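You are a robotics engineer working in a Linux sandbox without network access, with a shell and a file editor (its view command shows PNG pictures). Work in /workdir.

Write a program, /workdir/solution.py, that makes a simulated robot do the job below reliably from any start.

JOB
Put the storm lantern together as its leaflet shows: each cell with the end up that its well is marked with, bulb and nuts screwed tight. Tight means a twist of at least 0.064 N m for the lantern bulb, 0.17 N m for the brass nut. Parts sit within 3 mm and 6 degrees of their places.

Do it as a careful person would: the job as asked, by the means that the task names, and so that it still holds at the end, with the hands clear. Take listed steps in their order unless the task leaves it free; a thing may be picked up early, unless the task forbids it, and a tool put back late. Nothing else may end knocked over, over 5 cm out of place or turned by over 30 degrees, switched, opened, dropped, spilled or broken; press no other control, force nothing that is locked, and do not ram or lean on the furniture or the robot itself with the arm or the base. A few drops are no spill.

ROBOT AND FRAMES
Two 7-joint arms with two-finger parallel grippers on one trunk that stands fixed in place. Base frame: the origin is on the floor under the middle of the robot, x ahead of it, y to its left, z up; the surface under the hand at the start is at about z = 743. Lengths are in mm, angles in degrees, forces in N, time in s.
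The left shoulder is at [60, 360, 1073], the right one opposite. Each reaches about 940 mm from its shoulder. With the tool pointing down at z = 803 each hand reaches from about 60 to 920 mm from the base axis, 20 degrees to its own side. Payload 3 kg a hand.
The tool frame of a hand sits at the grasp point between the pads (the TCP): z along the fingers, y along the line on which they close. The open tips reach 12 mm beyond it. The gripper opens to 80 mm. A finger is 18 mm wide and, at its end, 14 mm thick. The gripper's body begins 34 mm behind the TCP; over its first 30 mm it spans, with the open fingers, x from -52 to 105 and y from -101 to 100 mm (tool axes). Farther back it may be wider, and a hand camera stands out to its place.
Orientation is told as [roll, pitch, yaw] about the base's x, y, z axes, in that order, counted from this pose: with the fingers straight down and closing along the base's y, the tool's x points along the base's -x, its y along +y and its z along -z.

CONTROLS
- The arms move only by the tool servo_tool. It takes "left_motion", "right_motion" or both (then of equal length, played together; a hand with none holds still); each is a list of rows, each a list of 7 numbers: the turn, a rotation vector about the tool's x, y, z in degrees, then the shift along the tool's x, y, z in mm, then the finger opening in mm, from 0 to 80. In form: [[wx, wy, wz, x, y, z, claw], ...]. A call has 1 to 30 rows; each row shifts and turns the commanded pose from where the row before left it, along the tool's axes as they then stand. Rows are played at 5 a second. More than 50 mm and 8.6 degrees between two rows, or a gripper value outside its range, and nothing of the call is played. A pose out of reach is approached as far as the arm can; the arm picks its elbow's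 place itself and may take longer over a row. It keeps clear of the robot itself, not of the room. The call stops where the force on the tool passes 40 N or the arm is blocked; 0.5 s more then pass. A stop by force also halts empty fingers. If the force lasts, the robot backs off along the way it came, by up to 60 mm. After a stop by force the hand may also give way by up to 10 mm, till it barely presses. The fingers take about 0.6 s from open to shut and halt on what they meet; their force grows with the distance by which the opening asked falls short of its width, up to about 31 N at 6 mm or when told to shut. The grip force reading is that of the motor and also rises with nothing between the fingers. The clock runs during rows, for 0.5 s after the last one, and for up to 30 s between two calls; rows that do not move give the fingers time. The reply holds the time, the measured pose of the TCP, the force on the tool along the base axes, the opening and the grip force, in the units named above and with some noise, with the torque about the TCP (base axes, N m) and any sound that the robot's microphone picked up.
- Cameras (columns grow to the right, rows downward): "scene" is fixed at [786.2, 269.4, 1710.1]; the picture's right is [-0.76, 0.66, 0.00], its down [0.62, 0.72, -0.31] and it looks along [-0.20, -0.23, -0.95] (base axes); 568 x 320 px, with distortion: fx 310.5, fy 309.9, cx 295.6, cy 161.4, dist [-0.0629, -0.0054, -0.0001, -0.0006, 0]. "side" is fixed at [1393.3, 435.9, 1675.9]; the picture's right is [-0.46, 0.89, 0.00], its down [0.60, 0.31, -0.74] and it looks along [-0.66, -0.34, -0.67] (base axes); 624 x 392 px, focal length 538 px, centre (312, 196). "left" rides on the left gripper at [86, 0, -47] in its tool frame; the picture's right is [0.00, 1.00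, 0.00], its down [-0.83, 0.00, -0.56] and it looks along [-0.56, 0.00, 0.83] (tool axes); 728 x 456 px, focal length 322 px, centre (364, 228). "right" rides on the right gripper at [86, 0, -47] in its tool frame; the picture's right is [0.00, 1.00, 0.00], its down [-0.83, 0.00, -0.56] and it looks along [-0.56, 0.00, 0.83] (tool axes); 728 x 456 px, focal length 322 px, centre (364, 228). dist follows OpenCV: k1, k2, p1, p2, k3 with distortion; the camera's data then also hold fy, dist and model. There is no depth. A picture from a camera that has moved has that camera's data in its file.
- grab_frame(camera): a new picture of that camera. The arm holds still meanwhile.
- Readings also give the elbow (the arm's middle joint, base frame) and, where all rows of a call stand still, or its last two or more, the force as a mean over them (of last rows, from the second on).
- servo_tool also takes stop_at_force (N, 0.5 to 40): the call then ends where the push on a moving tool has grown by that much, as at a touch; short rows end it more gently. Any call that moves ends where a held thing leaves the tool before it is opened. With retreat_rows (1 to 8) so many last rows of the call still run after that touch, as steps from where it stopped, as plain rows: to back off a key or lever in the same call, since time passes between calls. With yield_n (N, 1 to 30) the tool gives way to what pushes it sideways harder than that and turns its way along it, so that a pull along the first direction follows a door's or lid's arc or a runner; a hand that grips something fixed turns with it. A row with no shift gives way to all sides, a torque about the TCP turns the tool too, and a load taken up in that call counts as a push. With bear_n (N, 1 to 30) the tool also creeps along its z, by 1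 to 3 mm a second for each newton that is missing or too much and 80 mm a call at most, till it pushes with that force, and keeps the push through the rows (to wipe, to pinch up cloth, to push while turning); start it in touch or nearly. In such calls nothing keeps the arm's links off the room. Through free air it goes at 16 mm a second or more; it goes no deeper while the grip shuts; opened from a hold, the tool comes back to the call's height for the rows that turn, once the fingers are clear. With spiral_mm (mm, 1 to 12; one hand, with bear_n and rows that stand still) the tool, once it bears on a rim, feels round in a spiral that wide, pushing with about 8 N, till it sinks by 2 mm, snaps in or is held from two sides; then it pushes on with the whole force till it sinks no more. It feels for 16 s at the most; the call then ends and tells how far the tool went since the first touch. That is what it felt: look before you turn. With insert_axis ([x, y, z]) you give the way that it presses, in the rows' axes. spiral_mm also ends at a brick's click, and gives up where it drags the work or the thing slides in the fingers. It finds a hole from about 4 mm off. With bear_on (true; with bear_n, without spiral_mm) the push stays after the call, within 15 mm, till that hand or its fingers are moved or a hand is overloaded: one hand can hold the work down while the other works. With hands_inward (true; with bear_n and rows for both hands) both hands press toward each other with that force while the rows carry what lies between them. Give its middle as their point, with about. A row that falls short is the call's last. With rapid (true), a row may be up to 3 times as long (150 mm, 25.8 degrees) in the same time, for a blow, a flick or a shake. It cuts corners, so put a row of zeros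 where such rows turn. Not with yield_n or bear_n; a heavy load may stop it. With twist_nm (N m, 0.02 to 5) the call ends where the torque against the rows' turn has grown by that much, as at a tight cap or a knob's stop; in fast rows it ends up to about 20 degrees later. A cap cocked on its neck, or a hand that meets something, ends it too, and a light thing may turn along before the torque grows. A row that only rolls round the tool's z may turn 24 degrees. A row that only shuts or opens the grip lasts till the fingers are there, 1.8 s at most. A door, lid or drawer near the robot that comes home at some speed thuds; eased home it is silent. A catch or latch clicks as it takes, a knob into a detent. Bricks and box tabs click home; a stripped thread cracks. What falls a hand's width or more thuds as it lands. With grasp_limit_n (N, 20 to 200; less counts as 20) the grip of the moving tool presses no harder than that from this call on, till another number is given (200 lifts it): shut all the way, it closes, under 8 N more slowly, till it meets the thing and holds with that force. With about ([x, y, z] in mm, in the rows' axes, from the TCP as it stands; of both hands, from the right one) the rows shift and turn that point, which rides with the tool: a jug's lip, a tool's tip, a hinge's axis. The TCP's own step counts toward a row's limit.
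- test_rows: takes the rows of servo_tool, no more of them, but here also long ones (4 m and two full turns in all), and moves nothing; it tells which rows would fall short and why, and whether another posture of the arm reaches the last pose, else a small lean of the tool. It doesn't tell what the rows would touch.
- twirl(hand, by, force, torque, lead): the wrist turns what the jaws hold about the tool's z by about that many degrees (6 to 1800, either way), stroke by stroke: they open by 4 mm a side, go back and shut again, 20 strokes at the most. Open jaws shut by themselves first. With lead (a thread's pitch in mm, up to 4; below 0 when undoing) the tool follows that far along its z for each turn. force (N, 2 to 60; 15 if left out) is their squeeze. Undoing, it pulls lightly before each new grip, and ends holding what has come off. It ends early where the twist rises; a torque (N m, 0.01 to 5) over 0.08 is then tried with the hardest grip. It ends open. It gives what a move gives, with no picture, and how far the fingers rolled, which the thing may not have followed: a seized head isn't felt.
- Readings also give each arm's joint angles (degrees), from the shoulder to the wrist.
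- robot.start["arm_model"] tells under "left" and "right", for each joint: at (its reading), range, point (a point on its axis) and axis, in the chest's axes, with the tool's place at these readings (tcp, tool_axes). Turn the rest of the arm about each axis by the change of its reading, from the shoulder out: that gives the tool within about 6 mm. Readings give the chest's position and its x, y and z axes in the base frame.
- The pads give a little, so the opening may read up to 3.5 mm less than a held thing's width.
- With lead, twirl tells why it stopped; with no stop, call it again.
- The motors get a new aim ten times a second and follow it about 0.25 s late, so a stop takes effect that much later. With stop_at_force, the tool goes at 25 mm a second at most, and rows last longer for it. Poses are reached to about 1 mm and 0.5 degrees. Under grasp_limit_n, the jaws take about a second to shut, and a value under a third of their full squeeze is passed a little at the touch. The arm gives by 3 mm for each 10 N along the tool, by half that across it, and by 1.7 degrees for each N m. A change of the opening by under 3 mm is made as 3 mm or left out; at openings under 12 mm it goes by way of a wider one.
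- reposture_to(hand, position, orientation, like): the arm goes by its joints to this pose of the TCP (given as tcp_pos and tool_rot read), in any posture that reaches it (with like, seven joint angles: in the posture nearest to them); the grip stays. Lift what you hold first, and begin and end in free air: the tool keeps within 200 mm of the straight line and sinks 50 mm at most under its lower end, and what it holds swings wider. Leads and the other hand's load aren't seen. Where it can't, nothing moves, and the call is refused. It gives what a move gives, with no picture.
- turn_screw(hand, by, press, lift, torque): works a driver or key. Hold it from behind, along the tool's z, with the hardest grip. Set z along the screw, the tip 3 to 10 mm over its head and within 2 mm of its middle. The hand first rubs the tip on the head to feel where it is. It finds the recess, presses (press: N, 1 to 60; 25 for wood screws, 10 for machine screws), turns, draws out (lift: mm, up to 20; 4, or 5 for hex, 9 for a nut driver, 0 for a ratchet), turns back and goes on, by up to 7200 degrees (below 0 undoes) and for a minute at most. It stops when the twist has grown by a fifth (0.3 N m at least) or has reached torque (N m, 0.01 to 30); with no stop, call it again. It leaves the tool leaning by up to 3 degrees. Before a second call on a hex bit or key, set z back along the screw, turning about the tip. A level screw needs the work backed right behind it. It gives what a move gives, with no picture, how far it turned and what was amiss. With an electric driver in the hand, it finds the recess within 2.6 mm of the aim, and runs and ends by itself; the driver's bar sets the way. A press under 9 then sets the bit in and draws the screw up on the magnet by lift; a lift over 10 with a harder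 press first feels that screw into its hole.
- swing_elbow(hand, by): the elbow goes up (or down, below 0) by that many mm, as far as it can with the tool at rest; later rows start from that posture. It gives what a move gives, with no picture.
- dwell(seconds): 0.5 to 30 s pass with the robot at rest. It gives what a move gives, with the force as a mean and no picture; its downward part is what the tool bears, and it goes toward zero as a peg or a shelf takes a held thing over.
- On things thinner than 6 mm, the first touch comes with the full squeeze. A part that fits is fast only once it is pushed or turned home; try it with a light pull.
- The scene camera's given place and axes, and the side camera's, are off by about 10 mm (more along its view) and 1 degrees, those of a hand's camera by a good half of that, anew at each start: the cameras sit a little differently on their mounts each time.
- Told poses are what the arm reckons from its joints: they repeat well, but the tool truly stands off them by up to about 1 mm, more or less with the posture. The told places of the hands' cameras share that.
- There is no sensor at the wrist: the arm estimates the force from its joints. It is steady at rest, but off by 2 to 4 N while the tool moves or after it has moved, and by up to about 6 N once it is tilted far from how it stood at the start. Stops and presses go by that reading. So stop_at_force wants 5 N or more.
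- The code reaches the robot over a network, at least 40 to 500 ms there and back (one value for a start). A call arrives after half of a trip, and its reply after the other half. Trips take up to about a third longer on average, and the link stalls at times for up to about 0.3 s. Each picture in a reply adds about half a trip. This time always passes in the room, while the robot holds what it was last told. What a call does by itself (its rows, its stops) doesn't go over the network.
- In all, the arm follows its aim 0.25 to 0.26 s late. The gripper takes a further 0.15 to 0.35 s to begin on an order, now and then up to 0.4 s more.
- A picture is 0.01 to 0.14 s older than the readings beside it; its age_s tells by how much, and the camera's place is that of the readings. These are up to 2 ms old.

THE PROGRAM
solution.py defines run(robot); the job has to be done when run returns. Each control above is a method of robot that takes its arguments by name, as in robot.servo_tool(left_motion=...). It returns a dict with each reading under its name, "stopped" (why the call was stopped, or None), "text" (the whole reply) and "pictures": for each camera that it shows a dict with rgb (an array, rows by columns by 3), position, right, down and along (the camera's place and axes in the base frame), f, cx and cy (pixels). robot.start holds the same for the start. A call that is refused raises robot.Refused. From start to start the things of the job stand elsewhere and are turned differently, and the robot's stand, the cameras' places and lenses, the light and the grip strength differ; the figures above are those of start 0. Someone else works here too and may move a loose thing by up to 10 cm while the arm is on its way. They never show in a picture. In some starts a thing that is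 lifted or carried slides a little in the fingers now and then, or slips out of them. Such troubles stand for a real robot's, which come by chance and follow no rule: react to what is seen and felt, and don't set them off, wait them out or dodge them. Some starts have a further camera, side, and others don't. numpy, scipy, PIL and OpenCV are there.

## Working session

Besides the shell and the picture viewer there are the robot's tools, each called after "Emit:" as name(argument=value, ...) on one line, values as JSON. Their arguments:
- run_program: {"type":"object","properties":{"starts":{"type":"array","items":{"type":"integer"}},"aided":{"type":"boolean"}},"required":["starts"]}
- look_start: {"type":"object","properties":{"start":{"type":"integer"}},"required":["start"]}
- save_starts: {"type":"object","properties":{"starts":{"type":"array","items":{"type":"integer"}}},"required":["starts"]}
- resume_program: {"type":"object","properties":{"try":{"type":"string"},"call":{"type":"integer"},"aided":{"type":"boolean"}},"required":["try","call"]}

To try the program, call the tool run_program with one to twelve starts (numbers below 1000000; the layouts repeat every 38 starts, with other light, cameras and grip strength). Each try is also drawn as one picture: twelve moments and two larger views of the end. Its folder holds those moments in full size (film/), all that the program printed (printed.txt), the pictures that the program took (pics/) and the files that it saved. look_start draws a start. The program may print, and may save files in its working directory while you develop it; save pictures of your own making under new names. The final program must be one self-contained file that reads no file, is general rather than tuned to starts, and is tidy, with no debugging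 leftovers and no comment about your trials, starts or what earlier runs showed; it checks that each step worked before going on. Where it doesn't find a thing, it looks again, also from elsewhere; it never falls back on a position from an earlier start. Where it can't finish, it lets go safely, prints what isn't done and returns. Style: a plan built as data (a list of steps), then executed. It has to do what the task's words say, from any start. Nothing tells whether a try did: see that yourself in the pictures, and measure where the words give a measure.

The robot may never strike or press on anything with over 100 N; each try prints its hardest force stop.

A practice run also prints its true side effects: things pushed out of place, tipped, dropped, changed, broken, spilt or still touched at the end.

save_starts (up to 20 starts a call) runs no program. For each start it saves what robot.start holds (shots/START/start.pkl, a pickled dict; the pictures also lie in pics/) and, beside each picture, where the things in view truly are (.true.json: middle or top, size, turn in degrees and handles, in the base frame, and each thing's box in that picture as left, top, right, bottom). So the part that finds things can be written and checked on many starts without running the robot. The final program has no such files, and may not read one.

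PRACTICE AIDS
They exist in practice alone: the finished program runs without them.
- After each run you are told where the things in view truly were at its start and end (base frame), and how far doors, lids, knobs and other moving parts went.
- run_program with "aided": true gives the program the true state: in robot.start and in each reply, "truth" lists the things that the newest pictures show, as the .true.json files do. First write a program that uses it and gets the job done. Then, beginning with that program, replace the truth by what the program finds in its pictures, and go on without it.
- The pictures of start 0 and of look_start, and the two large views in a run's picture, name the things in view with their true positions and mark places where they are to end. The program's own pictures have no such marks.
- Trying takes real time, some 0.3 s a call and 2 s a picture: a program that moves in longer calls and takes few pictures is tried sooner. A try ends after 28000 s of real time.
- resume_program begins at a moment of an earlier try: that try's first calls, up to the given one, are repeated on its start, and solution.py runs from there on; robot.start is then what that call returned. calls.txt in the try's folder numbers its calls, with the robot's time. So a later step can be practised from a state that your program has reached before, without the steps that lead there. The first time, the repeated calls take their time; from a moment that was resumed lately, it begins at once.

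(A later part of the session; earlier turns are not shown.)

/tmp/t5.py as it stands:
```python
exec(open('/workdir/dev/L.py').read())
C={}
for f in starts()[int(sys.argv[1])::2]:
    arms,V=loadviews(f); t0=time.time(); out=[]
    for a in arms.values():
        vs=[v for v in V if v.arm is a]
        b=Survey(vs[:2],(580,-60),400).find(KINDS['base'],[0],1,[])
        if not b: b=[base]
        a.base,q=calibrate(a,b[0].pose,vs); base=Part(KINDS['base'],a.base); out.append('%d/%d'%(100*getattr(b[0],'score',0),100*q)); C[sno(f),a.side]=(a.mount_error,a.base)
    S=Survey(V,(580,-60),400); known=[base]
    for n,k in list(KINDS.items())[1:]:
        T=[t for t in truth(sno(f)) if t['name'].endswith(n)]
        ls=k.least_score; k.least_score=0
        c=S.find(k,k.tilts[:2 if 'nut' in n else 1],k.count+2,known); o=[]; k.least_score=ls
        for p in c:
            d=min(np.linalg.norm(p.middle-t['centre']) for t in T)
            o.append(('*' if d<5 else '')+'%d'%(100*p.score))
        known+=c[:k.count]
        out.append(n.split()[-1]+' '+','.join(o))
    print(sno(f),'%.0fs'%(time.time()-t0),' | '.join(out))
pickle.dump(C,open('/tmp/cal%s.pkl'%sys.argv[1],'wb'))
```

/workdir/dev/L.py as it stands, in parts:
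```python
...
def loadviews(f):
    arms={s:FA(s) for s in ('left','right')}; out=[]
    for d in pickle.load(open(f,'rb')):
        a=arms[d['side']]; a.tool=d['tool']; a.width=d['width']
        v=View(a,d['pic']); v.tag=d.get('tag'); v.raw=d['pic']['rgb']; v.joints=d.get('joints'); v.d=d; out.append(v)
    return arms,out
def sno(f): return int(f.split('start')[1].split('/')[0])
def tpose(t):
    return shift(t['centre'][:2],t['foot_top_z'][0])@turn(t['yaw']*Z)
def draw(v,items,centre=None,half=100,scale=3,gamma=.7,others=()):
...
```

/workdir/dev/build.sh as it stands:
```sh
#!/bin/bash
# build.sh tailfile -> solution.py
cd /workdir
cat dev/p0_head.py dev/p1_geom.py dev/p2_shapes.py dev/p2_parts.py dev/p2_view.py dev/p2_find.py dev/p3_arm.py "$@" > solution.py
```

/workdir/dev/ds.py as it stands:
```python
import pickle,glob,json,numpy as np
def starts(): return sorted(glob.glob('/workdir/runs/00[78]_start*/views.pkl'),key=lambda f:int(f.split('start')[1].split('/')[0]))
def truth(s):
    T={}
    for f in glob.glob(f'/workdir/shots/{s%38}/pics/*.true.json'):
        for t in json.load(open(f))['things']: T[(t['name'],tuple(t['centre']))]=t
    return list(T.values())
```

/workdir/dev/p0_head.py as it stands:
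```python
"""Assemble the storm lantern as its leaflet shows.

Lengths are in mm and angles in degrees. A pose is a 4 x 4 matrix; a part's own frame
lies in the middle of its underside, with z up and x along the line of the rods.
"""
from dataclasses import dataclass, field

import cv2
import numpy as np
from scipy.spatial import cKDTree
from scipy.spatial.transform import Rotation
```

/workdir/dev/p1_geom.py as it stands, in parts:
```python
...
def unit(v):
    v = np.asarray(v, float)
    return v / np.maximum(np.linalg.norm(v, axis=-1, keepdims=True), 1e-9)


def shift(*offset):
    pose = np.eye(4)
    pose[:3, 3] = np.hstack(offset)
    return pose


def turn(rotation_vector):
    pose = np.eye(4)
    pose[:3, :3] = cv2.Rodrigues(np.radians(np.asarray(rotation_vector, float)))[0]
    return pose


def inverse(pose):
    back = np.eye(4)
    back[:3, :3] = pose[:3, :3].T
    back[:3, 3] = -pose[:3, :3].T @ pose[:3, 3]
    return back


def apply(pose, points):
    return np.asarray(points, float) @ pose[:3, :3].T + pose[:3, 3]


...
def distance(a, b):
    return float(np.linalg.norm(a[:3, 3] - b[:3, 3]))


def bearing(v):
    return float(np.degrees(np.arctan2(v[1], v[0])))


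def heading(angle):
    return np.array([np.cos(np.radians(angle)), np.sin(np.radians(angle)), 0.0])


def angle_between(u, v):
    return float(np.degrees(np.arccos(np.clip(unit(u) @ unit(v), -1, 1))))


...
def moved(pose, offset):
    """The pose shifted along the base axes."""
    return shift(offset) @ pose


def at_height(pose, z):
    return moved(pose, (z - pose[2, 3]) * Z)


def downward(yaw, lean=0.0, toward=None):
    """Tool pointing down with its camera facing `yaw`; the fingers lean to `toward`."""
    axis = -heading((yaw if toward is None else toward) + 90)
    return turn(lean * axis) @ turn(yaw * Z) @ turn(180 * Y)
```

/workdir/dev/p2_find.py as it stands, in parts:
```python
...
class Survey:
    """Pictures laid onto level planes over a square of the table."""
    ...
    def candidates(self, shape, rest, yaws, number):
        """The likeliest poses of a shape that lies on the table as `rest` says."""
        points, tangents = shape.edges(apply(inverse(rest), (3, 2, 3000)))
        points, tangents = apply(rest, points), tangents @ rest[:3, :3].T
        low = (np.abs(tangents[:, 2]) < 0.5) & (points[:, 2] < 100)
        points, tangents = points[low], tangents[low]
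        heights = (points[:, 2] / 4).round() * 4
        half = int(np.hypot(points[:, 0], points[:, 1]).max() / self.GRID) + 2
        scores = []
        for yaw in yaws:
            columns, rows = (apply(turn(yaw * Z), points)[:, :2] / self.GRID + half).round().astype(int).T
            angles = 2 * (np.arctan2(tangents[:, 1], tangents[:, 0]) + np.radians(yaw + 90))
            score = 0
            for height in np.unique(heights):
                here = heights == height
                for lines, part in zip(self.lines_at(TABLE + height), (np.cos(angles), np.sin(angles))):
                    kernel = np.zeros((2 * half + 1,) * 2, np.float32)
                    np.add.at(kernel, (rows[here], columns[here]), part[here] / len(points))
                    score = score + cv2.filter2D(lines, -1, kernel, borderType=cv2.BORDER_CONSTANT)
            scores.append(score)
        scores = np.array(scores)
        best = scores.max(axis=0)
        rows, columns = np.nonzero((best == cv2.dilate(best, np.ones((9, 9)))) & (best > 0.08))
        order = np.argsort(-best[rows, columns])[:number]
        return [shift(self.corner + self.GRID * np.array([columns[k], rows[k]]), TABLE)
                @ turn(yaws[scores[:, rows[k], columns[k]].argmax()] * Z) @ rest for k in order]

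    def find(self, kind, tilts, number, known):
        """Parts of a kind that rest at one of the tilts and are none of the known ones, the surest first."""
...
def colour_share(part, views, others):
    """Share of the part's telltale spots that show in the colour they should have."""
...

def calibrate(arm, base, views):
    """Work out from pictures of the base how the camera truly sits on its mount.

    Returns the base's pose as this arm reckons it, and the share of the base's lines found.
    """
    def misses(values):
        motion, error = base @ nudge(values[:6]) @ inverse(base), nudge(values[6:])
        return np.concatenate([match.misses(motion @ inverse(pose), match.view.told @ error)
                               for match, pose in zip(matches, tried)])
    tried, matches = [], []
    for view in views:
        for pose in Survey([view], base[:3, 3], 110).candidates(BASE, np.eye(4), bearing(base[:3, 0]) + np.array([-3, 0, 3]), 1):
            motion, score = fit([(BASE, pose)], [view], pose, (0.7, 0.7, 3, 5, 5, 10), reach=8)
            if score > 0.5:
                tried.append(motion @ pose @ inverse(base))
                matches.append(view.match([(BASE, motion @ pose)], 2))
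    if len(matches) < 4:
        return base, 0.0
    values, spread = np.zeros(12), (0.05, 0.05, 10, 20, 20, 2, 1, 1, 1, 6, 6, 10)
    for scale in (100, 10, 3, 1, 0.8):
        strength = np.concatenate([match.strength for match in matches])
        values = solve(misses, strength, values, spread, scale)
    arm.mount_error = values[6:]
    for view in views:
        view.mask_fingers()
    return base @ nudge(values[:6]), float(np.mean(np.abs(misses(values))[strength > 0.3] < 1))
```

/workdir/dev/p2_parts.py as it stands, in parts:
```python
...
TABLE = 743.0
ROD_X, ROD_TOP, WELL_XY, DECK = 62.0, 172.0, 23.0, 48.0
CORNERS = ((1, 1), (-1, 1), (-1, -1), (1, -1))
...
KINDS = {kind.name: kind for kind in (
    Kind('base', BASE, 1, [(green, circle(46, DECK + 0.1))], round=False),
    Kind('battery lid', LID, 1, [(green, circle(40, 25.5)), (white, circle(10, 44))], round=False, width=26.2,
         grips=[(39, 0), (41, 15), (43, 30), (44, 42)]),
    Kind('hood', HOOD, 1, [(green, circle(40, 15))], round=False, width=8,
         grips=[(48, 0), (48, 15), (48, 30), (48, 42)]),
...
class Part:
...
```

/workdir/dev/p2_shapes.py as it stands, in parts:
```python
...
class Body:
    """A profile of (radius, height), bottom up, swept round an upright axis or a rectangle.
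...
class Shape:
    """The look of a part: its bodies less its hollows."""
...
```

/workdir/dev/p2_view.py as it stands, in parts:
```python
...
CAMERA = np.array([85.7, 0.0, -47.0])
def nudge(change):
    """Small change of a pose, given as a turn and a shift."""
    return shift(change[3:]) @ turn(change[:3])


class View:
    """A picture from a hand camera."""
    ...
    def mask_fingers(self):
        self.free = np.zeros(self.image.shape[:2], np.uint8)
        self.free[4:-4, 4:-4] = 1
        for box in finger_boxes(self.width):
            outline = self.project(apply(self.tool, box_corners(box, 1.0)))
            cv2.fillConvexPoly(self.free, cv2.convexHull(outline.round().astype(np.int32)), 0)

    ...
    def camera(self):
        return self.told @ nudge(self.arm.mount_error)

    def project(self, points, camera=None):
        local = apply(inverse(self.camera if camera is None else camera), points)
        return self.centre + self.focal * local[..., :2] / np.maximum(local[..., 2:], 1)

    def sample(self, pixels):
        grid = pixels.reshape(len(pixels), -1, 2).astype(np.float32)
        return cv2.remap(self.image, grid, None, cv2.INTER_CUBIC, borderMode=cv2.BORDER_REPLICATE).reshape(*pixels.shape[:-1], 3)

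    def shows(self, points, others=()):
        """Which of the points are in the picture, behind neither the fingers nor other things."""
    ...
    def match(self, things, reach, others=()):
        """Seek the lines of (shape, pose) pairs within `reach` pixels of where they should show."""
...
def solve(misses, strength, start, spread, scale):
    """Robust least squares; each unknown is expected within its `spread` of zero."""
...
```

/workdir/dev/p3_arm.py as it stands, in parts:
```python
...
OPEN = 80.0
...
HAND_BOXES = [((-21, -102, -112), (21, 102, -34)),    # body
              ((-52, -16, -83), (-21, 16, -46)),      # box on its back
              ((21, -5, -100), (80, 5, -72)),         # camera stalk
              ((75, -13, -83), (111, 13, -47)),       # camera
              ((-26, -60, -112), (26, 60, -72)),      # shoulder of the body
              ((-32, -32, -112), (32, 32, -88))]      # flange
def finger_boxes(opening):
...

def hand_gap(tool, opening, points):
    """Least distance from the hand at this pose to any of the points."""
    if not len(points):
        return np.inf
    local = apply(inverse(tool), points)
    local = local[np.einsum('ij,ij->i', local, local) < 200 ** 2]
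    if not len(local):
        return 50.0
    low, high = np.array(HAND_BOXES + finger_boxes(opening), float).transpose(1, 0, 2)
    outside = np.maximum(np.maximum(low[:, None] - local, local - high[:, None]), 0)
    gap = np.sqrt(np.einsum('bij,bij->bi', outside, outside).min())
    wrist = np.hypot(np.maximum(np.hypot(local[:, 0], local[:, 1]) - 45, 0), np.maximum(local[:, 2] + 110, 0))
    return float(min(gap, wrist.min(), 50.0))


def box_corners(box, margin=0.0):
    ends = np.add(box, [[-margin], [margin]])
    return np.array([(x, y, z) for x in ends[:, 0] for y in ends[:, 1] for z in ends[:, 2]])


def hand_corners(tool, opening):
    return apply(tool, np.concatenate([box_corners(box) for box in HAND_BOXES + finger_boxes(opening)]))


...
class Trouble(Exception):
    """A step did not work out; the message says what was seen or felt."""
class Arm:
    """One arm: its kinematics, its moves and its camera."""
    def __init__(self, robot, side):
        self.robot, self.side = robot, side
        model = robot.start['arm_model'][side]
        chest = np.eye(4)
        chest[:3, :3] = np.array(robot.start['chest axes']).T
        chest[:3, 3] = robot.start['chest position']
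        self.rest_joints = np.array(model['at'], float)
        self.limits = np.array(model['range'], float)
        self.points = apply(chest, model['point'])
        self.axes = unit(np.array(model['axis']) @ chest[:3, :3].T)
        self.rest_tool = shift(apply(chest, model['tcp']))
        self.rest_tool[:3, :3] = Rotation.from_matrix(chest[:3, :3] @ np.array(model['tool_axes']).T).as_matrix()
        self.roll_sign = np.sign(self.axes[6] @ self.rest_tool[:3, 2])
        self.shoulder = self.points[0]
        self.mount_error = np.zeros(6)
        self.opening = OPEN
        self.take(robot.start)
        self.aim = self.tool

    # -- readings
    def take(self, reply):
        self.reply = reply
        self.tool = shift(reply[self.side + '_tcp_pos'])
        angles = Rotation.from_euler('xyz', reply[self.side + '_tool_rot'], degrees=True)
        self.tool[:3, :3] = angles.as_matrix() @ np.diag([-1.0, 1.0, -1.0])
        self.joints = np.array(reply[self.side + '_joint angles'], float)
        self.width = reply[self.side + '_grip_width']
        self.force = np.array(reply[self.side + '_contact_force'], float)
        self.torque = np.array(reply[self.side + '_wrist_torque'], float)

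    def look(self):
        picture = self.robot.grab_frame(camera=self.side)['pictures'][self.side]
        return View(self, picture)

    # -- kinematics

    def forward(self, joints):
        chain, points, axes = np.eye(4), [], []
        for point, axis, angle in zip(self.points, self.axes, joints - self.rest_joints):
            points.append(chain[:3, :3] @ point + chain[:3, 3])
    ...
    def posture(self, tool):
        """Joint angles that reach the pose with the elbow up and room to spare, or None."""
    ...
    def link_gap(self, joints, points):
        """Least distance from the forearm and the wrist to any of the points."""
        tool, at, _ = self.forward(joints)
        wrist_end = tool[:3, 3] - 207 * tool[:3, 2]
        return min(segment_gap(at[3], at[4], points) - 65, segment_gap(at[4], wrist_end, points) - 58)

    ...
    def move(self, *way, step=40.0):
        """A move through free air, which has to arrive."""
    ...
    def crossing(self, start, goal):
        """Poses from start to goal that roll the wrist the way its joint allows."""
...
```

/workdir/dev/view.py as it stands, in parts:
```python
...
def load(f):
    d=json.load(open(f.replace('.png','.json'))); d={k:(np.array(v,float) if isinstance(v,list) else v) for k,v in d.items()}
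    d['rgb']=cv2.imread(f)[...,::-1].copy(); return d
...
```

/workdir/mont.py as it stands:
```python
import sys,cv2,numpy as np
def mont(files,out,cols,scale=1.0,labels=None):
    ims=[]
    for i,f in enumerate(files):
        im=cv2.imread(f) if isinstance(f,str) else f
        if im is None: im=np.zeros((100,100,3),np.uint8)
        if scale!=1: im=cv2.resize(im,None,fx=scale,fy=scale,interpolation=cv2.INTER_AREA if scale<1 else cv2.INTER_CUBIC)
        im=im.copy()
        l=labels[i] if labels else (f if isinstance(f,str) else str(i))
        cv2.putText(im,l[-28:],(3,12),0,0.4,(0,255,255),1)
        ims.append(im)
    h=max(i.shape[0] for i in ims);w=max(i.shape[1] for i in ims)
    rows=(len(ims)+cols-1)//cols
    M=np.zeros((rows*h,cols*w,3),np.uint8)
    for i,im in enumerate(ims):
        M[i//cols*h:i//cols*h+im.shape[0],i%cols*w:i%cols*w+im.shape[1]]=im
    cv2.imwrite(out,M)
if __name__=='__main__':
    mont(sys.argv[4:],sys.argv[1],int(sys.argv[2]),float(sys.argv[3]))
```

```bash
cd /workdir; python - <<'E'
s=open('dev/p2_find.py').read()
a=s.index("def calibrate(")
s=s[:a]+'''def sight_base(view, middle, half, yaws):
    """The base as one picture shows it, allowing for a camera that sits askew; None if it is not there."""
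    for pose in Survey([view], middle, half).candidates(BASE, np.eye(4), yaws, 2):
        motion, score = fit([(BASE, pose)], [view], view.camera, (0.7, 0.7, 2, 6, 6, 12), reach=8)
        if score > 0.55 and colour_share(Part(KINDS['base'], motion @ pose), [view], ()) > 0.3:
            return motion @ pose
    return None


def calibrate(arm, base, views):
    """Work out from pictures of the base how the camera truly sits on its mount.

    Returns the base's pose as this arm reckons it, and the share of the base's lines that agree.
    """
    def misses(values):
        pose, error = base @ nudge(values[:6]), nudge(values[6:])
        return np.concatenate([match.misses(pose @ inverse(seen), match.view.told @ error) for seen, match in sights])
    sights = []
    for view in views:
        seen = sight_base(view, base[:3, 3], 100, bearing(base[:3, 0]) + np.array([-3, 0, 3]))
        if seen is not None:
            sights.append((seen, view.match([(BASE, seen)], 2)))
    if len(sights) < 4:
        return base, 0.0
    strength = np.concatenate([match.strength for _, match in sights])
    values = np.zeros(12)
    for scale in (100, 10, 3, 1, 0.8):
        values = solve(misses, strength, values, (0.05, 0.05, 10, 20, 20, 2, 1, 1, 1, 6, 6, 10), scale)
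    arm.mount_error = values[6:]
    for view in views:
        view.mask_fingers()
    return base @ nudge(values[:6]), float(np.mean(np.abs(misses(values))[strength > 0.3] < 1))
'''
open('dev/p2_find.py','w').write(s)
s=open('/tmp/t5.py').read()
a=s.index("        b=Survey(vs"); b=s.index("    S=Survey(V")
s=s[:a]+'''        b=[sight_base(v,v.camera[:3,3],330,np.arange(0,180,6)) for v in vs[:2]]
        o=''.join('-' if x is None else '+' for x in b); b=[x for x in b if x is not None] or [base.pose]
        b=shift(b[0][:2,3],743)@turn(bearing(b[0][:3,0])*Z)
        a.base,q=calibrate(a,b,vs); base=Part(KINDS['base'],a.base); t=[t for t in truth(sno(f)) if t['name']=='lantern base'][0]
        out.append(o+'%d %s'%(100*q,(a.base[:3,3]-tpose(t)[:3,3]).round(1))); C[sno(f),a.side]=(a.mount_error,a.base)
'''+s[b:]
open('/tmp/t5.py','w').write(s)
E
export OMP_NUM_THREADS=1; python /tmp/t5.py 0 & python /tmp/t5.py 1; wait; python -c "
import pickle
pickle.dump({**pickle.load(open('/tmp/cal0.pkl','rb')),**pickle.load(open('/tmp/cal1.pkl','rb'))},open('/workdir/dev/cal.pkl','wb'))"
```

```text
1 19s -+0 [ 3.  -6.9  0. ] | ++92 [ 0.7  0.4 -0.1] | lid *80,31,24 | hood *81,24,11 | globe 52,33,29 | cell 70,67,36,*32,14,13 | bulb 45,40,*24 | cone 48,40,36 | nut 44,39,35,31
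4 17s -+94 [-0.6  0.1 -0.6] | ++91 [-0.5 -0.2  0.2] | lid *83,25,10 | hood *80,20,6 | globe *63,32,25 | cell *89,*88,*84,*78,14,14 | bulb *84,41,25 | cone *73,39,36 | nut *90,*79,42,28
7 18s -+93 [-0.2 -1.6 -0.6] | -+89 [-0.5 -0.  -0.6] | lid *79,30,17 | hood *79,24,16 | globe *53,28,25 | cell *88,*87,*87,*76,12,10 | bulb *86,47,39 | cone *75,38,34 | nut *84,*80,45,40
12 18s -+91 [-0.1  0.3 -0.1] | ++96 [-0.   0.7 -0.5] | lid *82,30,20 | hood *85,29,14 | globe *59,25,24 | cell *93,*87,*87,*85,14,13 | bulb *84,52,49 | cone *85,47,38 | nut *86,*83,37,28
23 16s -+89 [ 0.1  0.9 -1.5] | -+88 [ 0.8 -1.   1.4] | lid *72,18,8 | hood *75,6,3 | globe *60,30,26 | cell *88,*88,*87,*82,18,14 | bulb *80,41,27 | cone *78,38,37 | nut *90,*85,40,40
27 18s ++95 [-0.9 -0.  -0.9] | ++92 [-0.5 -0.3 -0.1] | lid *81,37,22 | hood *86,14,12 | globe *72,41,28 | cell *91,*89,*89,*87,17,17 | bulb *86,38,36 | cone *76,51,38 | nut *91,*85,34,19
34 17s --0 [-300.5   34.7    0. ] | -+89 [-0.1 -0.9 -0.3] | lid 45,27,21 | hood 34,18,17 | globe *59,45,28 | cell 84,76,*27,*26,26,23 | bulb *77,39,39 | cone *75,33,27 | nut *88,*78,36,33
0 19s ++95 [ 0.2  0.4 -0.8] | +-0 [3.4 4.  0. ] | lid 46,31,23 | hood 40,17,16 | globe *68,25,22 | cell *89,*85,*81,*48,23,15 | bulb *83,52,45 | cone *83,36,35 | nut *90,*83,66,20
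2 18s ++96 [-0.3 -0.2 -0.3] | ++92 [0.5 0.2 0.2] | lid *86,31,29 | hood *85,14,10 | globe *69,39,30 | cell *93,*92,*91,*89,20,15 | bulb *87,53,43 | cone *75,45,41 | nut *86,*82,62,47
5 18s -+96 [ 0.2  0.  -0.6] | -+96 [ 1.2 -0.8  0.8] | lid *83,25,19 | hood *86,16,11 | globe *64,34,25 | cell *91,*88,*85,*76,17,15 | bulb *87,36,31 | cone *77,45,42 | nut *87,*67,48,42
9 18s -+91 [ 0.3 -0.4  0.2] | -+95 [0.4 0.4 1.9] | lid *87,26,23 | hood *68,24,23 | globe *55,44,42 | cell *94,*87,*86,*70,29,20 | bulb *88,45,43 | cone *85,61,29 | nut *80,*80,18,18
16 18s -+92 [ 0.2  0.6 -0.7] | ++92 [ 0.3 -0.4  0.7] | lid *72,31,10 | hood *81,11,8 | globe *34,30,29 | cell *85,*84,*81,*77,14,13 | bulb *73,47,32 | cone *59,40,32 | nut *87,*80,47,39
25 19s -+89 [ 0.5 -0.5 -0.9] | ++92 [-0.2 -0.7 -0.7] | lid *82,33,19 | hood *80,20,17 | globe *66,37,27 | cell *92,*87,*86,*79,43,13 | bulb *89,46,32 | cone *81,44,32 | nut *81,*76,49,42
31 18s -+93 [-1.7  0.2 -0.5] | +-0 [ 2.7 -1.6  0. ] | lid *81,24,17 | hood *53,18 | globe *58,37,34 | cell *88,*86,*86,*80,24,13 | bulb *81,46,11 | cone *73,44,42 | nut *87,*79,42,40
```

```bash
cd /workdir; cat > /tmp/t7.py <<'E'
exec(open('/workdir/dev/L.py').read())
ims=[];lab=[]
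for f in starts():
    if sno(f) not in (0,1,31,34): continue
    arms,V=loadviews(f); b=tpose([t for t in truth(sno(f)) if t['name']=='lantern base'][0]); o=[]
    for view in V:
        c=Survey([view], b[:3,3], 100).candidates(BASE, np.eye(4), bearing(b[:3, 0]) + np.array([-3, 0, 3]), 1)
        if not c: o.append('none'); continue
        pose=c[0]
        motion, score = fit([(BASE, pose)], [view], view.camera, (0.7, 0.7, 2, 6, 6, 12), reach=8)
        cs=colour_share(Part(KINDS['base'], motion @ pose), [view], ())
        o.append('%d/%d'%(100*score,100*cs))
        if score<.6 and view.tag=='cal': ims.append(draw(view,[(BASE,motion@pose)],half=150,scale=1.5)); lab.append(f'{sno(f)} {o[-1]}')
    print(sno(f),o)
mont(ims[:8],'pics/m.png',4,1,lab)
E
python /tmp/t7.py
```

```text
0 ['88/100', '84/91', '90/100', '89/100', '83/91', '90/75', '90/100', '86/100', '73/100', '82/91', '83/100', '74/100', '75/83', '79/91']
1 ['25/12', '87/75', '44/91', '20/50', '74/100', '91/45', '41/91', '93/100', '80/100', '86/91', '93/100', '86/100', '88/91', '86/100']
31 ['none', '94/83', '86/90', '87/91', '83/100', '93/83', '91/90', '80/100', '71/100', '83/100', '75/100', '71/100', '76/100', '82/100']
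34 ['none', '87/100', '86/58', '39/72', '88/100', '91/100', '92/100', 'none', '89/91', '88/100', '89/100', '87/100', '89/100', '90/100']
```

View /workdir/pics/m.png

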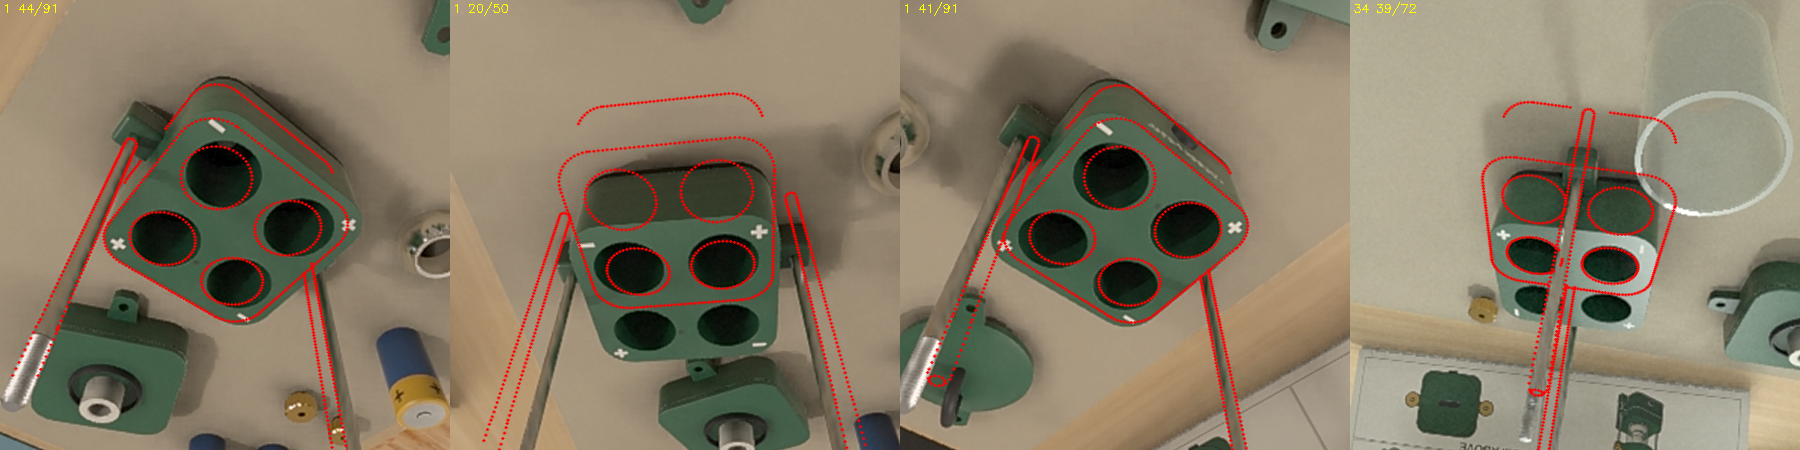

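```bash
cd /workdir; python - <<'E'
s=open('dev/p2_find.py').read()
a=s.index("def sight_base("); b=s.index("def calibrate(")
s=s[:a]+'''def sight_base(view, middle, half, yaws):
    """The base as one picture shows it, allowing for a camera that sits askew; None if it is not there."""
    survey, best, least = Survey([view], middle, half), None, 0.6
    for lift in (0, 12, -12, 24, -24):
        for guess in survey.candidates(BASE, shift(0, 0, lift), yaws, 2):
            for pose in (guess, guess @ turn(90 * Z)):
                motion, score = fit([(BASE, pose)], [view], view.camera, (0.7, 0.7, 2, 6, 6, 10), reach=8)
                if score > least and colour_share(Part(KINDS['base'], motion @ pose), [view], ()) > 0.3:
                    best, least = motion @ pose, score
        if least > 0.7:
            break
    return best


'''+s[b:]
s=s.replace('''            sights.append((seen, view.match([(BASE, seen)], 2)))''','''            seen = seen if seen[:3, 0] @ base[:3, 0] > 0 else seen @ turn(180 * Z)
            if angle_between(seen[:3, 0], base[:3, 0]) < 10:
                sights.append((seen, view.match([(BASE, seen)], 2)))''')
s=s.replace("points[:, 2] < 100)","points[:, 2] < 110)")
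open('dev/p2_find.py','w').write(s)
E
sed -i 's/np.arange(0,180,6)) for v/np.arange(0,90,6)) for v/' /tmp/t5.py
export OMP_NUM_THREADS=1; python /tmp/t5.py 0 & python /tmp/t5.py 1; wait; python -c "
import pickle
pickle.dump({**pickle.load(open('/tmp/cal0.pkl','rb')),**pickle.load(open('/tmp/cal1.pkl','rb'))},open('/workdir/dev/cal.pkl','wb'))"
```

```text
0 19s ++95 [ 0.2  0.4 -0.8] | ++93 [ 0.5  0.  -0.5] | lid *72,29,25 | hood *77,17,13 | globe *68,23,23 | cell *89,*85,*82,*81,18,15 | bulb *83,53,45 | cone *83,36,35 | nut *90,*85,29,19
2 19s ++96 [-0.3 -0.2 -0.3] | ++93 [0.5 0.2 0.2] | lid *86,31,29 | hood *85,15,10 | globe *69,39,30 | cell *93,*92,*91,*89,19,15 | bulb *87,52,44 | cone *76,56,46 | nut *86,*82,62,47
5 22s -+96 [ 0.2  0.  -0.6] | ++96 [ 1.2 -0.8  0.8] | lid *83,26,19 | hood *86,16,11 | globe *64,36,25 | cell *91,*88,*85,*77,17,15 | bulb *87,36,31 | cone *77,45,41 | nut *87,*67,48,44
9 24s -+96 [ 0.2 -0.4  0.3] | -+95 [ 0.   0.7 -0.8] | lid *87,24,23 | hood *72,24,10 | globe *55,45,43 | cell *94,*88,*87,*73,29,21 | bulb *89,43,31 | cone *84,61,29 | nut *86,*82,20,18
16 22s -+93 [ 0.2  0.6 -0.7] | ++95 [ 0.3 -0.2 -0.3] | lid *74,23,10 | hood *84,17,11 | globe *39,30,30 | cell *88,*88,*81,*79,14,13 | bulb *74,50,27 | cone *60,40,32 | nut *89,*81,48,39
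25 22s -+95 [ 0.5 -0.5 -0.6] | ++93 [-0.2 -0.7 -0.8] | lid *84,33,19 | hood *80,23,21 | globe *66,35,26 | cell *92,*87,*85,*84,39,13 | bulb *89,47,21 | cone *82,44,31 | nut *81,*74,49,42
31 22s -+93 [-1.7  0.2 -0.5] | ++89 [-0.5  0.7 -0. ] | lid *81,18,11 | hood *74,18,5 | globe *58,36,35 | cell *88,*86,*86,*80,24,13 | bulb *77,45,16 | cone *73,42,42 | nut *87,*79,41,40
1 24s -+95 [-0.1 -0.6  0. ] | ++94 [0.7 0.4 0.1] | lid *80,27,25 | hood *82,15,10 | globe *71,26,26 | cell *89,*89,*88,*86,13,11 | bulb *85,32,18 | cone *81,39,35 | nut *89,*87,30,22
4 21s -+94 [-0.6  0.1 -0.6] | ++96 [-0.4 -0.2 -0.6] | lid *84,26,10 | hood *80 | globe *64,32,26 | cell *89,*88,*84,*78,15,14 | bulb *84,40,25 | cone *73,38,36 | nut *89,*81,43,26
7 25s -+93 [-0.2 -1.6 -0.6] | -+93 [-0.6 -0.1 -0.6] | lid *76,30,17 | hood *79,22,17 | globe *53,29,25 | cell *88,*87,*87,*80,12,10 | bulb *86,47,39 | cone *75,37,34 | nut *84,*80,45,38
12 22s -+94 [-0.1  0.3 -0.1] | ++96 [-0.   0.7 -0.5] | lid *82,30,20 | hood *85,28,13 | globe *59,26,24 | cell *92,*87,*86,*84,14,13 | bulb *83,50,49 | cone *84,47,38 | nut *86,*83,36,28
23 24s -+93 [ 0.1  0.9 -1.4] | -+88 [ 0.8 -1.   1.4] | lid *72,20,9 | hood *75,6,4 | globe *60,29,28 | cell *88,*88,*87,*82,16,14 | bulb *81,41,27 | cone *79,38,36 | nut *90,*84,41,40
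27 17s ++96 [-0.9 -0.  -0.9] | ++96 [-0.5 -0.3 -0.1] | lid *82,37,23 | hood *87,13,13 | globe *73,40,27 | cell *91,*89,*89,*87,18,17 | bulb *86,38,36 | cone *77,51,38 | nut *91,*85,33,19
34 29s --0 [-300.5   34.7    0. ] | -+96 [-0.1 -0.9  0.1] | lid 45,27,21 | hood *75,25,18 | globe *59,46,28 | cell 84,72,*26,*26,23,23 | bulb *84,39,36 | cone *79,36,27 | nut *87,*80,36,32
```

```bash
cd /workdir; python - <<'E'
s=open('dev/p3_arm.py').read()
a=s.index("def hand_gap("); b=s.index("def box_corners(")
s=s[:a]+'''def hand_gap(tool, boxes, points):
    """Least distance, up to 40 mm, from the hand's boxes and its wrist to any of the points."""
    local = apply(inverse(tool), points)
    low, high = np.array(HAND_BOXES + boxes, float).transpose(1, 0, 2)
    local = local[(local[:, 2] < high[:, 2].max() + 40) & (np.abs(local[:, :2]) < 150).all(axis=1)]
    if not len(local):
        return 40.0
    outside = np.maximum(np.maximum(low[:, None] - local, local - high[:, None]), 0)
    gap = np.sqrt(np.einsum('bij,bij->bi', outside, outside).min())
    wrist = np.hypot(np.maximum(np.hypot(local[:, 0], local[:, 1]) - 45, 0), np.maximum(local[:, 2] + 110, 0))
    return float(min(gap, wrist.min(), 40.0))


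'''+s[b:]
s=s.replace('''def hand_corners(tool, opening):
    return apply(tool, np.concatenate([box_corners(box) for box in HAND_BOXES + finger_boxes(opening)]))
''','''def hand_corners(tool, boxes):
    return apply(tool, np.concatenate([box_corners(box) for box in HAND_BOXES + boxes]))


def hand_shape(opening):
    return Shape(*[Body([(0.5, low[2]), (0.5, high[2])], at=np.add(low, high)[:2] / 2,
                        core=np.subtract(high, low)[:2] / 2) for low, high in HAND_BOXES + finger_boxes(opening)])
''')
s=s.replace('''        self.opening = OPEN
        self.take(robot.start)''','''        self.opening = OPEN
        self.held = None        # the part in the fingers
        self.hold = None        # its pose in the tool frame
        self.take(robot.start)''')
s=s.replace('''        self.torque = np.array(reply[self.side + '_wrist_torque'], float)
''','''        self.torque = np.array(reply[self.side + '_wrist_torque'], float)
        if self.held:
            self.held.pose = self.tool @ self.hold

    def boxes(self):
        """The fingers, and what they hold, as boxes in the tool frame."""
        if not self.held:
            return finger_boxes(self.opening)
        cloud = apply(self.hold, self.held.kind.shape.cloud)
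        return finger_boxes(self.width) + [(cloud.min(axis=0), cloud.max(axis=0))]
''')
open('dev/p3_arm.py','w').write(s)
E
cat > dev/p4_bench.py <<'E'


# ---------------------------------------------------------------- the bench

SURVEY_SPOTS = [(330, 130), (560, 130), (790, 130), (790, -60), (560, -60), (330, -60), (480, -230), (760, -230)]
GAZE = unit((-0.56, 0.0, 0.83))
SPARE = 8.0             # room beside a part between the open fingers


@dataclass
class Grasp:
    arm: Arm
    hold: np.ndarray    # the part's pose in the tool frame
    opening: float
    cost: float


class Bench:
    """What is known of the things on the table, and how to get about among them."""

    def __init__(self, robot):
        self.robot = robot
        self.arms = [Arm(robot, 'left'), Arm(robot, 'right')]
        self.base = None
        self.parts = []
        self.border = None

    def other(self, arm):
        return self.arms[1 - self.arms.index(arm)]

    def standing(self, *but):
        """The base and the parts that are not in a hand."""
        skipped = [*but, *(arm.held for arm in self.arms)]
        return [part for part in [self.base, *self.parts] if part and part not in skipped]

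    def obstacles(self, *but):
        return np.concatenate([part.cloud for part in self.standing(*but)] + [np.zeros((1, 3))])

    def near(self, point, *but):
        return [part.thing for part in self.standing(*but) if np.linalg.norm(part.middle - point) < 250]

    def move_base(self, motion):
        for part in self.standing():
            if part.placed:
                part.pose = motion @ part.pose

    # -- room to move

    def overhang(self, corners):
        """How deep the corners reach into the unknown: a slope that rises round the place where the parts lie."""
        if self.border is None:
            return 0.0
        outside = (corners[:, :2] @ self.border[:, :2].T + self.border[:, 2]).max(axis=1)
        return float(max(0, (np.minimum(1.7 * (outside - 30), 280) + TABLE - corners[:, 2]).max()))

    def clear(self, arm, tool, points, room):
        boxes = arm.boxes()
        corners = hand_corners(tool, boxes)
        if corners[:, 2].min() < TABLE + room or hand_gap(tool, boxes, points) < room:
            return False
        joints = arm.posture(tool)
        return joints is not None and arm.link_gap(joints, points) > room / 2

    def travel(self, arm, goal):
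        """Go up, across above whatever stands between, and down to the goal."""
        points, start = self.obstacles(), arm.aim
        ends = max(self.overhang(hand_corners(pose, arm.boxes())) for pose in (start, goal))
        for height in np.arange(min(start[2, 3], goal[2, 3]), 1200, 20):
            a, b = (at_height(pose, max(height, pose[2, 3])) for pose in (start, goal))
            if arm.posture(b) is None:
                break
            way = arm.crossing(a, b)
            if all(self.clear(arm, pose, points, 16) and self.overhang(hand_corners(pose, arm.boxes())) <= ends
                   for pose in [a, *way]):
                return arm.move(a, *way, goal)
        raise Trouble(f'no clear way for the {arm.side} arm')

    def rest_pose(self, arm):
        return shift(380, np.sign(arm.shoulder[1]) * 330, 1180) @ downward(0)

    def park(self, arm):
        if distance(arm.tool, self.rest_pose(arm)) > 10:
            self.travel(arm, self.rest_pose(arm))

    def go(self, arm, goal):
        """Travel with the other arm out of the way."""
        self.park(self.other(arm))
        self.travel(arm, goal)

    # -- looking

    def viewpoint(self, arm, target, yaw, lean, reach, floor):
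        """A pose with the target in the middle of the picture and the whole hand above `floor`, or None."""
        outward = bearing(target - arm.shoulder)
        for extra in (0, 12, 24, 36, 48):
            pose = turn(-extra * heading(outward + 90)) @ downward(yaw, lean)
            pose = moved(pose, target - apply(pose, CAMERA + reach * GAZE))
            gaze = pose[:3, :3] @ GAZE
            pose = moved(pose, gaze / gaze[2] * max(0, floor - hand_corners(pose, arm.boxes())[:, 2].min()))
            if gaze[2] < -0.5 and arm.posture(pose) is not None and arm.posture(moved(pose, 40 * Z)) is not None:
                return pose
        return None

    def look_down(self, arm, spot, yaw=0.0):
        """A wide picture of the table round a spot, if the arm can take one."""
        pose = self.viewpoint(arm, np.r_[spot[:2], TABLE], yaw, -30, 300, TABLE + 270)
        if pose is None:
            return []
        self.go(arm, pose)
        return [arm.look()]

    def set_up_camera(self, arm, views):
        """Look at the base from all round and learn from it how the camera sits."""
        side, target = np.sign(arm.shoulder[1]), apply(self.base.pose, (0, 0, 57))
        outward, views = bearing(target - arm.shoulder), list(views)
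        for stations in (((85, 0, 240), (40, 10, 250), (0, -25, 250), (-45, 0, 330), (-95, 0, 240)),
                         ((-70, -15, 280), (-20, 5, 260), (20, -10, 300), (65, -15, 280))):
            for yaw, lean, reach in stations:
                pose = self.viewpoint(arm, target, outward + side * yaw, lean, reach, TABLE + ROD_TOP + 25)
                if pose is not None:
                    self.go(arm, pose)
                    views.append(arm.look())
            pose, agreement = calibrate(arm, self.base.pose, views)
            if agreement > 0.75:
                self.base.pose = pose
                return views
        raise Trouble(f'the {arm.side} camera does not show the base clearly')

    def survey(self):
        """Find the base, set up both cameras on it, and find every part."""
        views = []
        for arm in self.arms:
            mine = []
            for spot in SURVEY_SPOTS[:5] if arm.side == 'left' else SURVEY_SPOTS[3:]:
                mine += self.look_down(arm, spot)
                seen = None if self.base or not mine else sight_base(mine[-1], spot, 260, np.arange(0, 90, 6))
                if seen is not None:
                    self.base = Part(KINDS['base'], shift(seen[:2, 3], TABLE) @ turn(bearing(seen[:3, 0]) * Z), True)
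            if not self.base:
                raise Trouble('the base is not in sight')
            views += self.set_up_camera(arm, mine)
        survey = Survey(views, (580, -50), 440)
        for kind in list(KINDS.values())[1:]:
            found = survey.find(kind, kind.tilts[:1], kind.count, self.standing())
            if len(found) < kind.count or min(part.score for part in found) < 0.72:
                found = survey.find(kind, kind.tilts, kind.count, self.standing())
            self.parts += found
        hull = ConvexHull(self.obstacles()[:-1, :2])
        self.border = hull.equations
        self.marks = [self.read_mark(corner, views) for corner in CORNERS]
        return views

    def read_mark(self, corner, views):
        """+1 or -1: the sign printed beside the well in that corner."""
        spots = np.array([(0, 3), (0, -3), (3, 0), (-3, 0), (4, 4), (-4, -4), (4, -4), (-4, 4)])
        spots = apply(self.base.pose, np.c_[spots + np.multiply(corner, 40), np.full(len(spots), DECK)])
        upright = level = 0.0
        for view in views:
            if np.linalg.norm(view.camera[:3, 3] - spots[0]) < 330 and view.shows(spots, [self.base.thing]).all():
                light = view.sample(view.project(spots))[:, 0]
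                light = light - np.median(light[4:])
                upright, level = upright + light[:2].mean(), level + light[2:4].mean()
        DEBUG('mark', corner, upright, level)
        return 1 if upright > 0.55 * level else -1
E
sed -i 's/^from scipy.spatial import cKDTree/from scipy.spatial import ConvexHull, cKDTree/' dev/p0_head.py
cat > dev/dbg.py <<'E'


import pickle as _pk, time as _tm, os as _os
_VIEWS=[]
def DEBUG(*a):
    print(*[np.round(x,2) if isinstance(x,(float,np.ndarray,np.floating)) else x for x in a])
_look=Arm.look
def look(self):
    pic=self.robot.grab_frame(camera=self.side)['pictures'][self.side]
    v=View(self,pic)
    _VIEWS.append(dict(side=self.side,tool=self.tool.copy(),width=self.width,pic={k:pic[k] for k in pic if k!='rgb'},t=self.reply['t'],mount=self.mount_error.copy(),
        held=self.held and (self.held.kind.name,self.hold.copy()),tag=TAG[0],parts=_B and [(p.kind.name,p.pose.copy(),p.placed) for p in _B[0].standing()]))
    v.n=len(_VIEWS)-1
    return v
Arm.look=look
TAG=['']; _B=[]
def SAVE():
    _pk.dump(_VIEWS,open('views.pkl','wb'))
def STATE(b,name):
    _pk.dump(dict(t=max(a.reply['t'] for a in b.arms),base=b.base.pose,parts=[(p.kind.name,p.pose,p.placed) for p in b.parts],border=b.border,marks=b.marks,mount=[a.mount_error for a in b.arms]),open(name+'.pkl','wb'))
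def RESTORE(b,f):
    d=_pk.load(open(f,'rb')); b.base=Part(KINDS['base'],d['base'],True); b.parts=[Part(KINDS[n],p,pl) for n,p,pl in d['parts']]; b.border=d['border']; b.marks=d['marks']
    for a,m in zip(b.arms,d['mount']): a.mount_error=m
def P(p): return '[%.1f %.1f %.1f|t%.1f y%.1f]'%(*p[:3,3],angle_between(p[:3,2],Z),bearing(p[:3,0]))
E
cat > dev/t_survey.py <<'E'
def run(robot):
    b=Bench(robot); _B.append(b)
    try:
        t=_tm.process_time()
        b.survey(); STATE(b,'s0')
        print('t',b.arms[1].reply['t'],'cpu',_tm.process_time()-t,b.marks,P(b.base.pose))
        for p in b.parts: print(p.kind.name,P(p.pose),'%.2f'%p.score)
        a=b.arms[1]
        for k in range(4):
            b.go(a,shift(500+40*k,-60*(k%2),1020)@downward(30*k)); p0=a.tool[:3,3].copy()
            c0=np.array(robot.grab_frame(camera='right')['pictures']['right']['position'])
            a.take(robot.dwell(seconds=0.5)); p1=a.tool[:3,3].copy()
            c1=np.array(robot.grab_frame(camera='right')['pictures']['right']['position'])
            a.take(robot.dwell(seconds=2)); 
            DEBUG('settle',p0-a.aim[:3,3],p1-p0,a.tool[:3,3]-p1,c1-c0,c1-apply(a.tool,CAMERA))
        print(_os.path.exists('/workdir/dev/cal.pkl'),_os.getcwd())
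    finally: SAVE()
E
dev/build.sh dev/p4_bench.py dev/dbg.py dev/t_survey.py; python -c "import solution"
```

```text
(no output)
```

Emit:
run_program(starts=[0,34], aided=true)

```text
start 0: the program ran to its end; ended at 126 s after 72 calls; force stops 0; side effects: none; picture: runs/009_start0/film.png
truly, at the start (base frame, mm): lantern base middle [562.0, -34.0, 829.0], turned -73.0 degrees; lantern cell middle [792.0, 155.0, 774.0], turned 101.0 degrees; lantern cell middle [731.0, 157.0, 774.0], turned 51.0 degrees; lantern cell middle [765.0, 93.0, 774.0], turned -156.0 degrees; lantern cell middle [745.0, -35.0, 774.0], turned 150.0 degrees; battery lid middle [733.0, -149.0, 765.0], turned -17.0 degrees; reflector cone middle [631.0, 104.0, 751.0], turned -74.0 degrees; lantern globe middle [339.0, 145.0, 781.0], turned 129.0 degrees; lantern hood middle [355.0, -87.0, 770.0], turned 63.0 degrees; lantern bulb middle [442.0, 67.0, 758.0], turned 10.0 degrees; brass nut middle [423.0, 129.0, 751.0], turned 75.0 degrees; brass nut middle [352.0, 65.0, 751.0], turned -94.0 degrees; storm lantern leaflet middle [525.0, -369.0, 873.0], turned 170.0 degrees; spinner crank middle [700.0, -564.0, 1028.0], turned to 0.0 degrees (shut 0.0, open 360.0)
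truly, at the end (base frame, mm): lantern base middle [562.0, -34.0, 829.0], turned -73.0 degrees; lantern cell middle [792.0, 155.0, 774.0], turned 101.0 degrees; lantern cell middle [731.0, 157.0, 774.0], turned 51.0 degrees; lantern cell middle [765.0, 93.0, 774.0], turned -156.0 degrees; lantern cell middle [745.0, -35.0, 774.0], turned 150.0 degrees; battery lid middle [733.0, -149.0, 765.0], turned -17.0 degrees; reflector cone middle [631.0, 104.0, 751.0], turned -74.0 degrees; lantern globe middle [339.0, 145.0, 781.0], turned 129.0 degrees; lantern hood middle [355.0, -87.0, 770.0], turned 63.0 degrees; lantern bulb middle [442.0, 67.0, 758.0], turned 10.0 degrees; brass nut middle [423.0, 129.0, 751.0], turned 75.0 degrees; brass nut middle [352.0, 65.0, 751.0], turned -94.0 degrees; storm lantern leaflet middle [525.0, -369.0, 873.0], turned 170.0 degrees; largest tier middle [915.0, -123.0, 756.0], turned 180.0 degrees; large tier middle [907.0, 97.0, 756.0], turned 180.0 degrees
truly, parts that move: spinner crank turns from 0 (shut) to 360 (open) degrees: 0 at the start, 0 to 0 on the way, 0 at the end
mark (1, 1) 1393.7 1406.76
mark (-1, 1) 28.62 1260.78
mark (-1, -1) 1323.73 1310.83
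mark (1, -1) 54.39 1196.48
t 79.2 cpu 23.855564466 [1, -1, 1, -1] [562.6 -33.9 742.9|t0.0 y106.9]
battery lid [733.2 -149.6 742.3|t0.2 y163.2] 0.70
hood [355.7 -87.2 742.5|t0.1 y62.7] 0.74
globe [338.7 144.8 743.0|t0.1 y-4.8] 0.78
cell [764.5 93.4 743.2|t0.6 y0.4] 0.88
cell [791.8 155.0 743.0|t0.6 y-0.3] 0.87
cell [731.5 157.2 743.1|t0.6 y2.8] 0.85
cell [744.5 -34.6 743.7|t0.7 y-1.1] 0.83
bulb [415.3 62.3 757.8|t90.3 y-87.7] 0.91
reflector cone [631.3 103.7 743.2|t0.0 y2.3] 0.89
brass nut [422.8 128.9 742.2|t0.4 y-0.0] 0.87
brass nut [352.2 65.0 742.7|t0.2 y0.0] 0.78
settle [0.  0.5 0.5] [ 0.  -0.1 -0.1] [0. 0. 0.] [0. 0. 0.] [ 0.34  0.37 -0.25]
settle [-0.3 -0.5  0.4] [ 0.   0.1 -0.1] [0. 0. 0.] [ 0.   0.  -0.1] [ 0.23  0.38 -0.05]
settle [-0.3 -0.5  0.3] [-0.1 -0.1 -0.2] [0. 0. 0.] [ 0.   0.  -0.1] [0.47 0.27 0.35]
settle [ 0.1 -0.3  0.1] [-0.2  0.2  0. ] [0. 0. 0.] [0. 0. 0.] [0.2  0.34 0.4 ]
True /workdir/runs/009_start0

start 34: the program ran to its end; ended at 123 s after 65 calls; force stops 0; side effects: none; picture: runs/009_start34/film.png
truly, at the start (base frame, mm): lantern base middle [802.0, -140.0, 829.0], turned 6.0 degrees; lantern cell middle [611.0, 79.0, 774.0], turned 171.0 degrees; lantern cell middle [654.0, 12.0, 774.0], turned -52.0 degrees; lantern cell middle [703.0, 123.0, 774.0], turned 82.0 degrees; lantern cell middle [724.0, 56.0, 774.0], turned -109.0 degrees; battery lid middle [846.0, 36.0, 765.0], turned -87.0 degrees; reflector cone middle [590.0, -215.0, 751.0], turned 89.0 degrees; lantern globe middle [672.0, -94.0, 781.0], turned -156.0 degrees; lantern hood middle [798.0, -388.0, 770.0], turned 6.0 degrees; lantern bulb middle [575.0, -115.0, 756.0], turned -109.0 degrees; brass nut middle [625.0, -373.0, 751.0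], turned -160.0 degrees; brass nut middle [913.0, -213.0, 751.0], turned 118.0 degrees; large tier middle [653.0, 207.0, 756.0], turned -90.0 degrees; auger cap middle [625.0, 313.0, 757.0], turned -90.0 degrees; thumb nut middle [625.0, 383.0, 751.0], turned -90.0 degrees; small tier middle [757.0, 281.0, 756.0], turned -90.0 degrees
truly, at the end (base frame, mm): lantern base middle [802.0, -140.0, 829.0], turned 6.0 degrees; lantern cell middle [611.0, 79.0, 774.0], turned 171.0 degrees; lantern cell middle [654.0, 12.0, 774.0], turned -52.0 degrees; lantern cell middle [703.0, 123.0, 774.0], turned 82.0 degrees; lantern cell middle [724.0, 56.0, 774.0], turned -109.0 degrees; battery lid middle [846.0, 36.0, 765.0], turned -87.0 degrees; reflector cone middle [590.0, -215.0, 751.0], turned 89.0 degrees; lantern globe middle [672.0, -94.0, 781.0], turned -156.0 degrees; lantern hood middle [798.0, -388.0, 770.0], turned 6.0 degrees; lantern bulb middle [575.0, -115.0, 756.0], turned -109.0 degrees; brass nut middle [625.0, -373.0, 751.0], turned -160.0 degrees; brass nut middle [913.0, -213.0, 751.0], turned 118.0 degrees; large tier middle [653.0, 207.0, 756.0], turned -90.0 degrees
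mark (1, 1) 791.77 827.21
mark (-1, 1) 6.26 1025.63
mark (-1, -1) 875.59 901.96
mark (1, -1) 16.36 746.89
t 76.4 cpu 25.854652222000002 [1, -1, 1, -1] [801.9 -140.8 742.7|t0.1 y5.8]
battery lid [844.6 35.2 742.1|t0.4 y93.2] 0.82
hood [797.8 -388.8 742.1|t0.2 y6.4] 0.74
globe [671.0 -95.3 742.0|t0.0 y0.5] 0.68
cell [723.1 55.3 741.9|t0.1 y1.9] 0.86
cell [702.0 122.9 742.3|t0.3 y2.5] 0.85
cell [652.6 11.7 742.3|t0.4 y-1.6] 0.85
cell [610.4 78.4 742.2|t0.5 y-0.0] 0.82
bulb [598.4 -103.1 759.9|t97.4 y25.1] 0.86
reflector cone [589.0 -215.8 743.5|t0.0 y2.2] 0.77
brass nut [624.1 -373.3 743.6|t0.7 y0.3] 0.85
brass nut [911.5 -213.8 743.1|t0.6 y0.2] 0.81
settle [ 0.3  0.1 -0.5] [ 0.  -0.1  0. ] [0. 0. 0.] [0. 0. 0.] [0.1  0.03 0.1 ]
settle [-0.4  0.2 -0.1] [-0.1  0.   0. ] [0. 0. 0.] [0. 0. 0.] [ 0.11 -0.03  0.45]
settle [ 0.3 -0.2 -0.1] [ 0.  -0.2  0. ] [0. 0. 0.] [-0.1  0.   0. ] [-0.27 -0.46  0.2 ]
settle [ 0.1 -0.6  0. ] [ 0.  -0.1  0. ] [0. 0. 0.] [0. 0. 0.] [ 0.15 -0.16  0.55]
True /workdir/runs/009_start34
```

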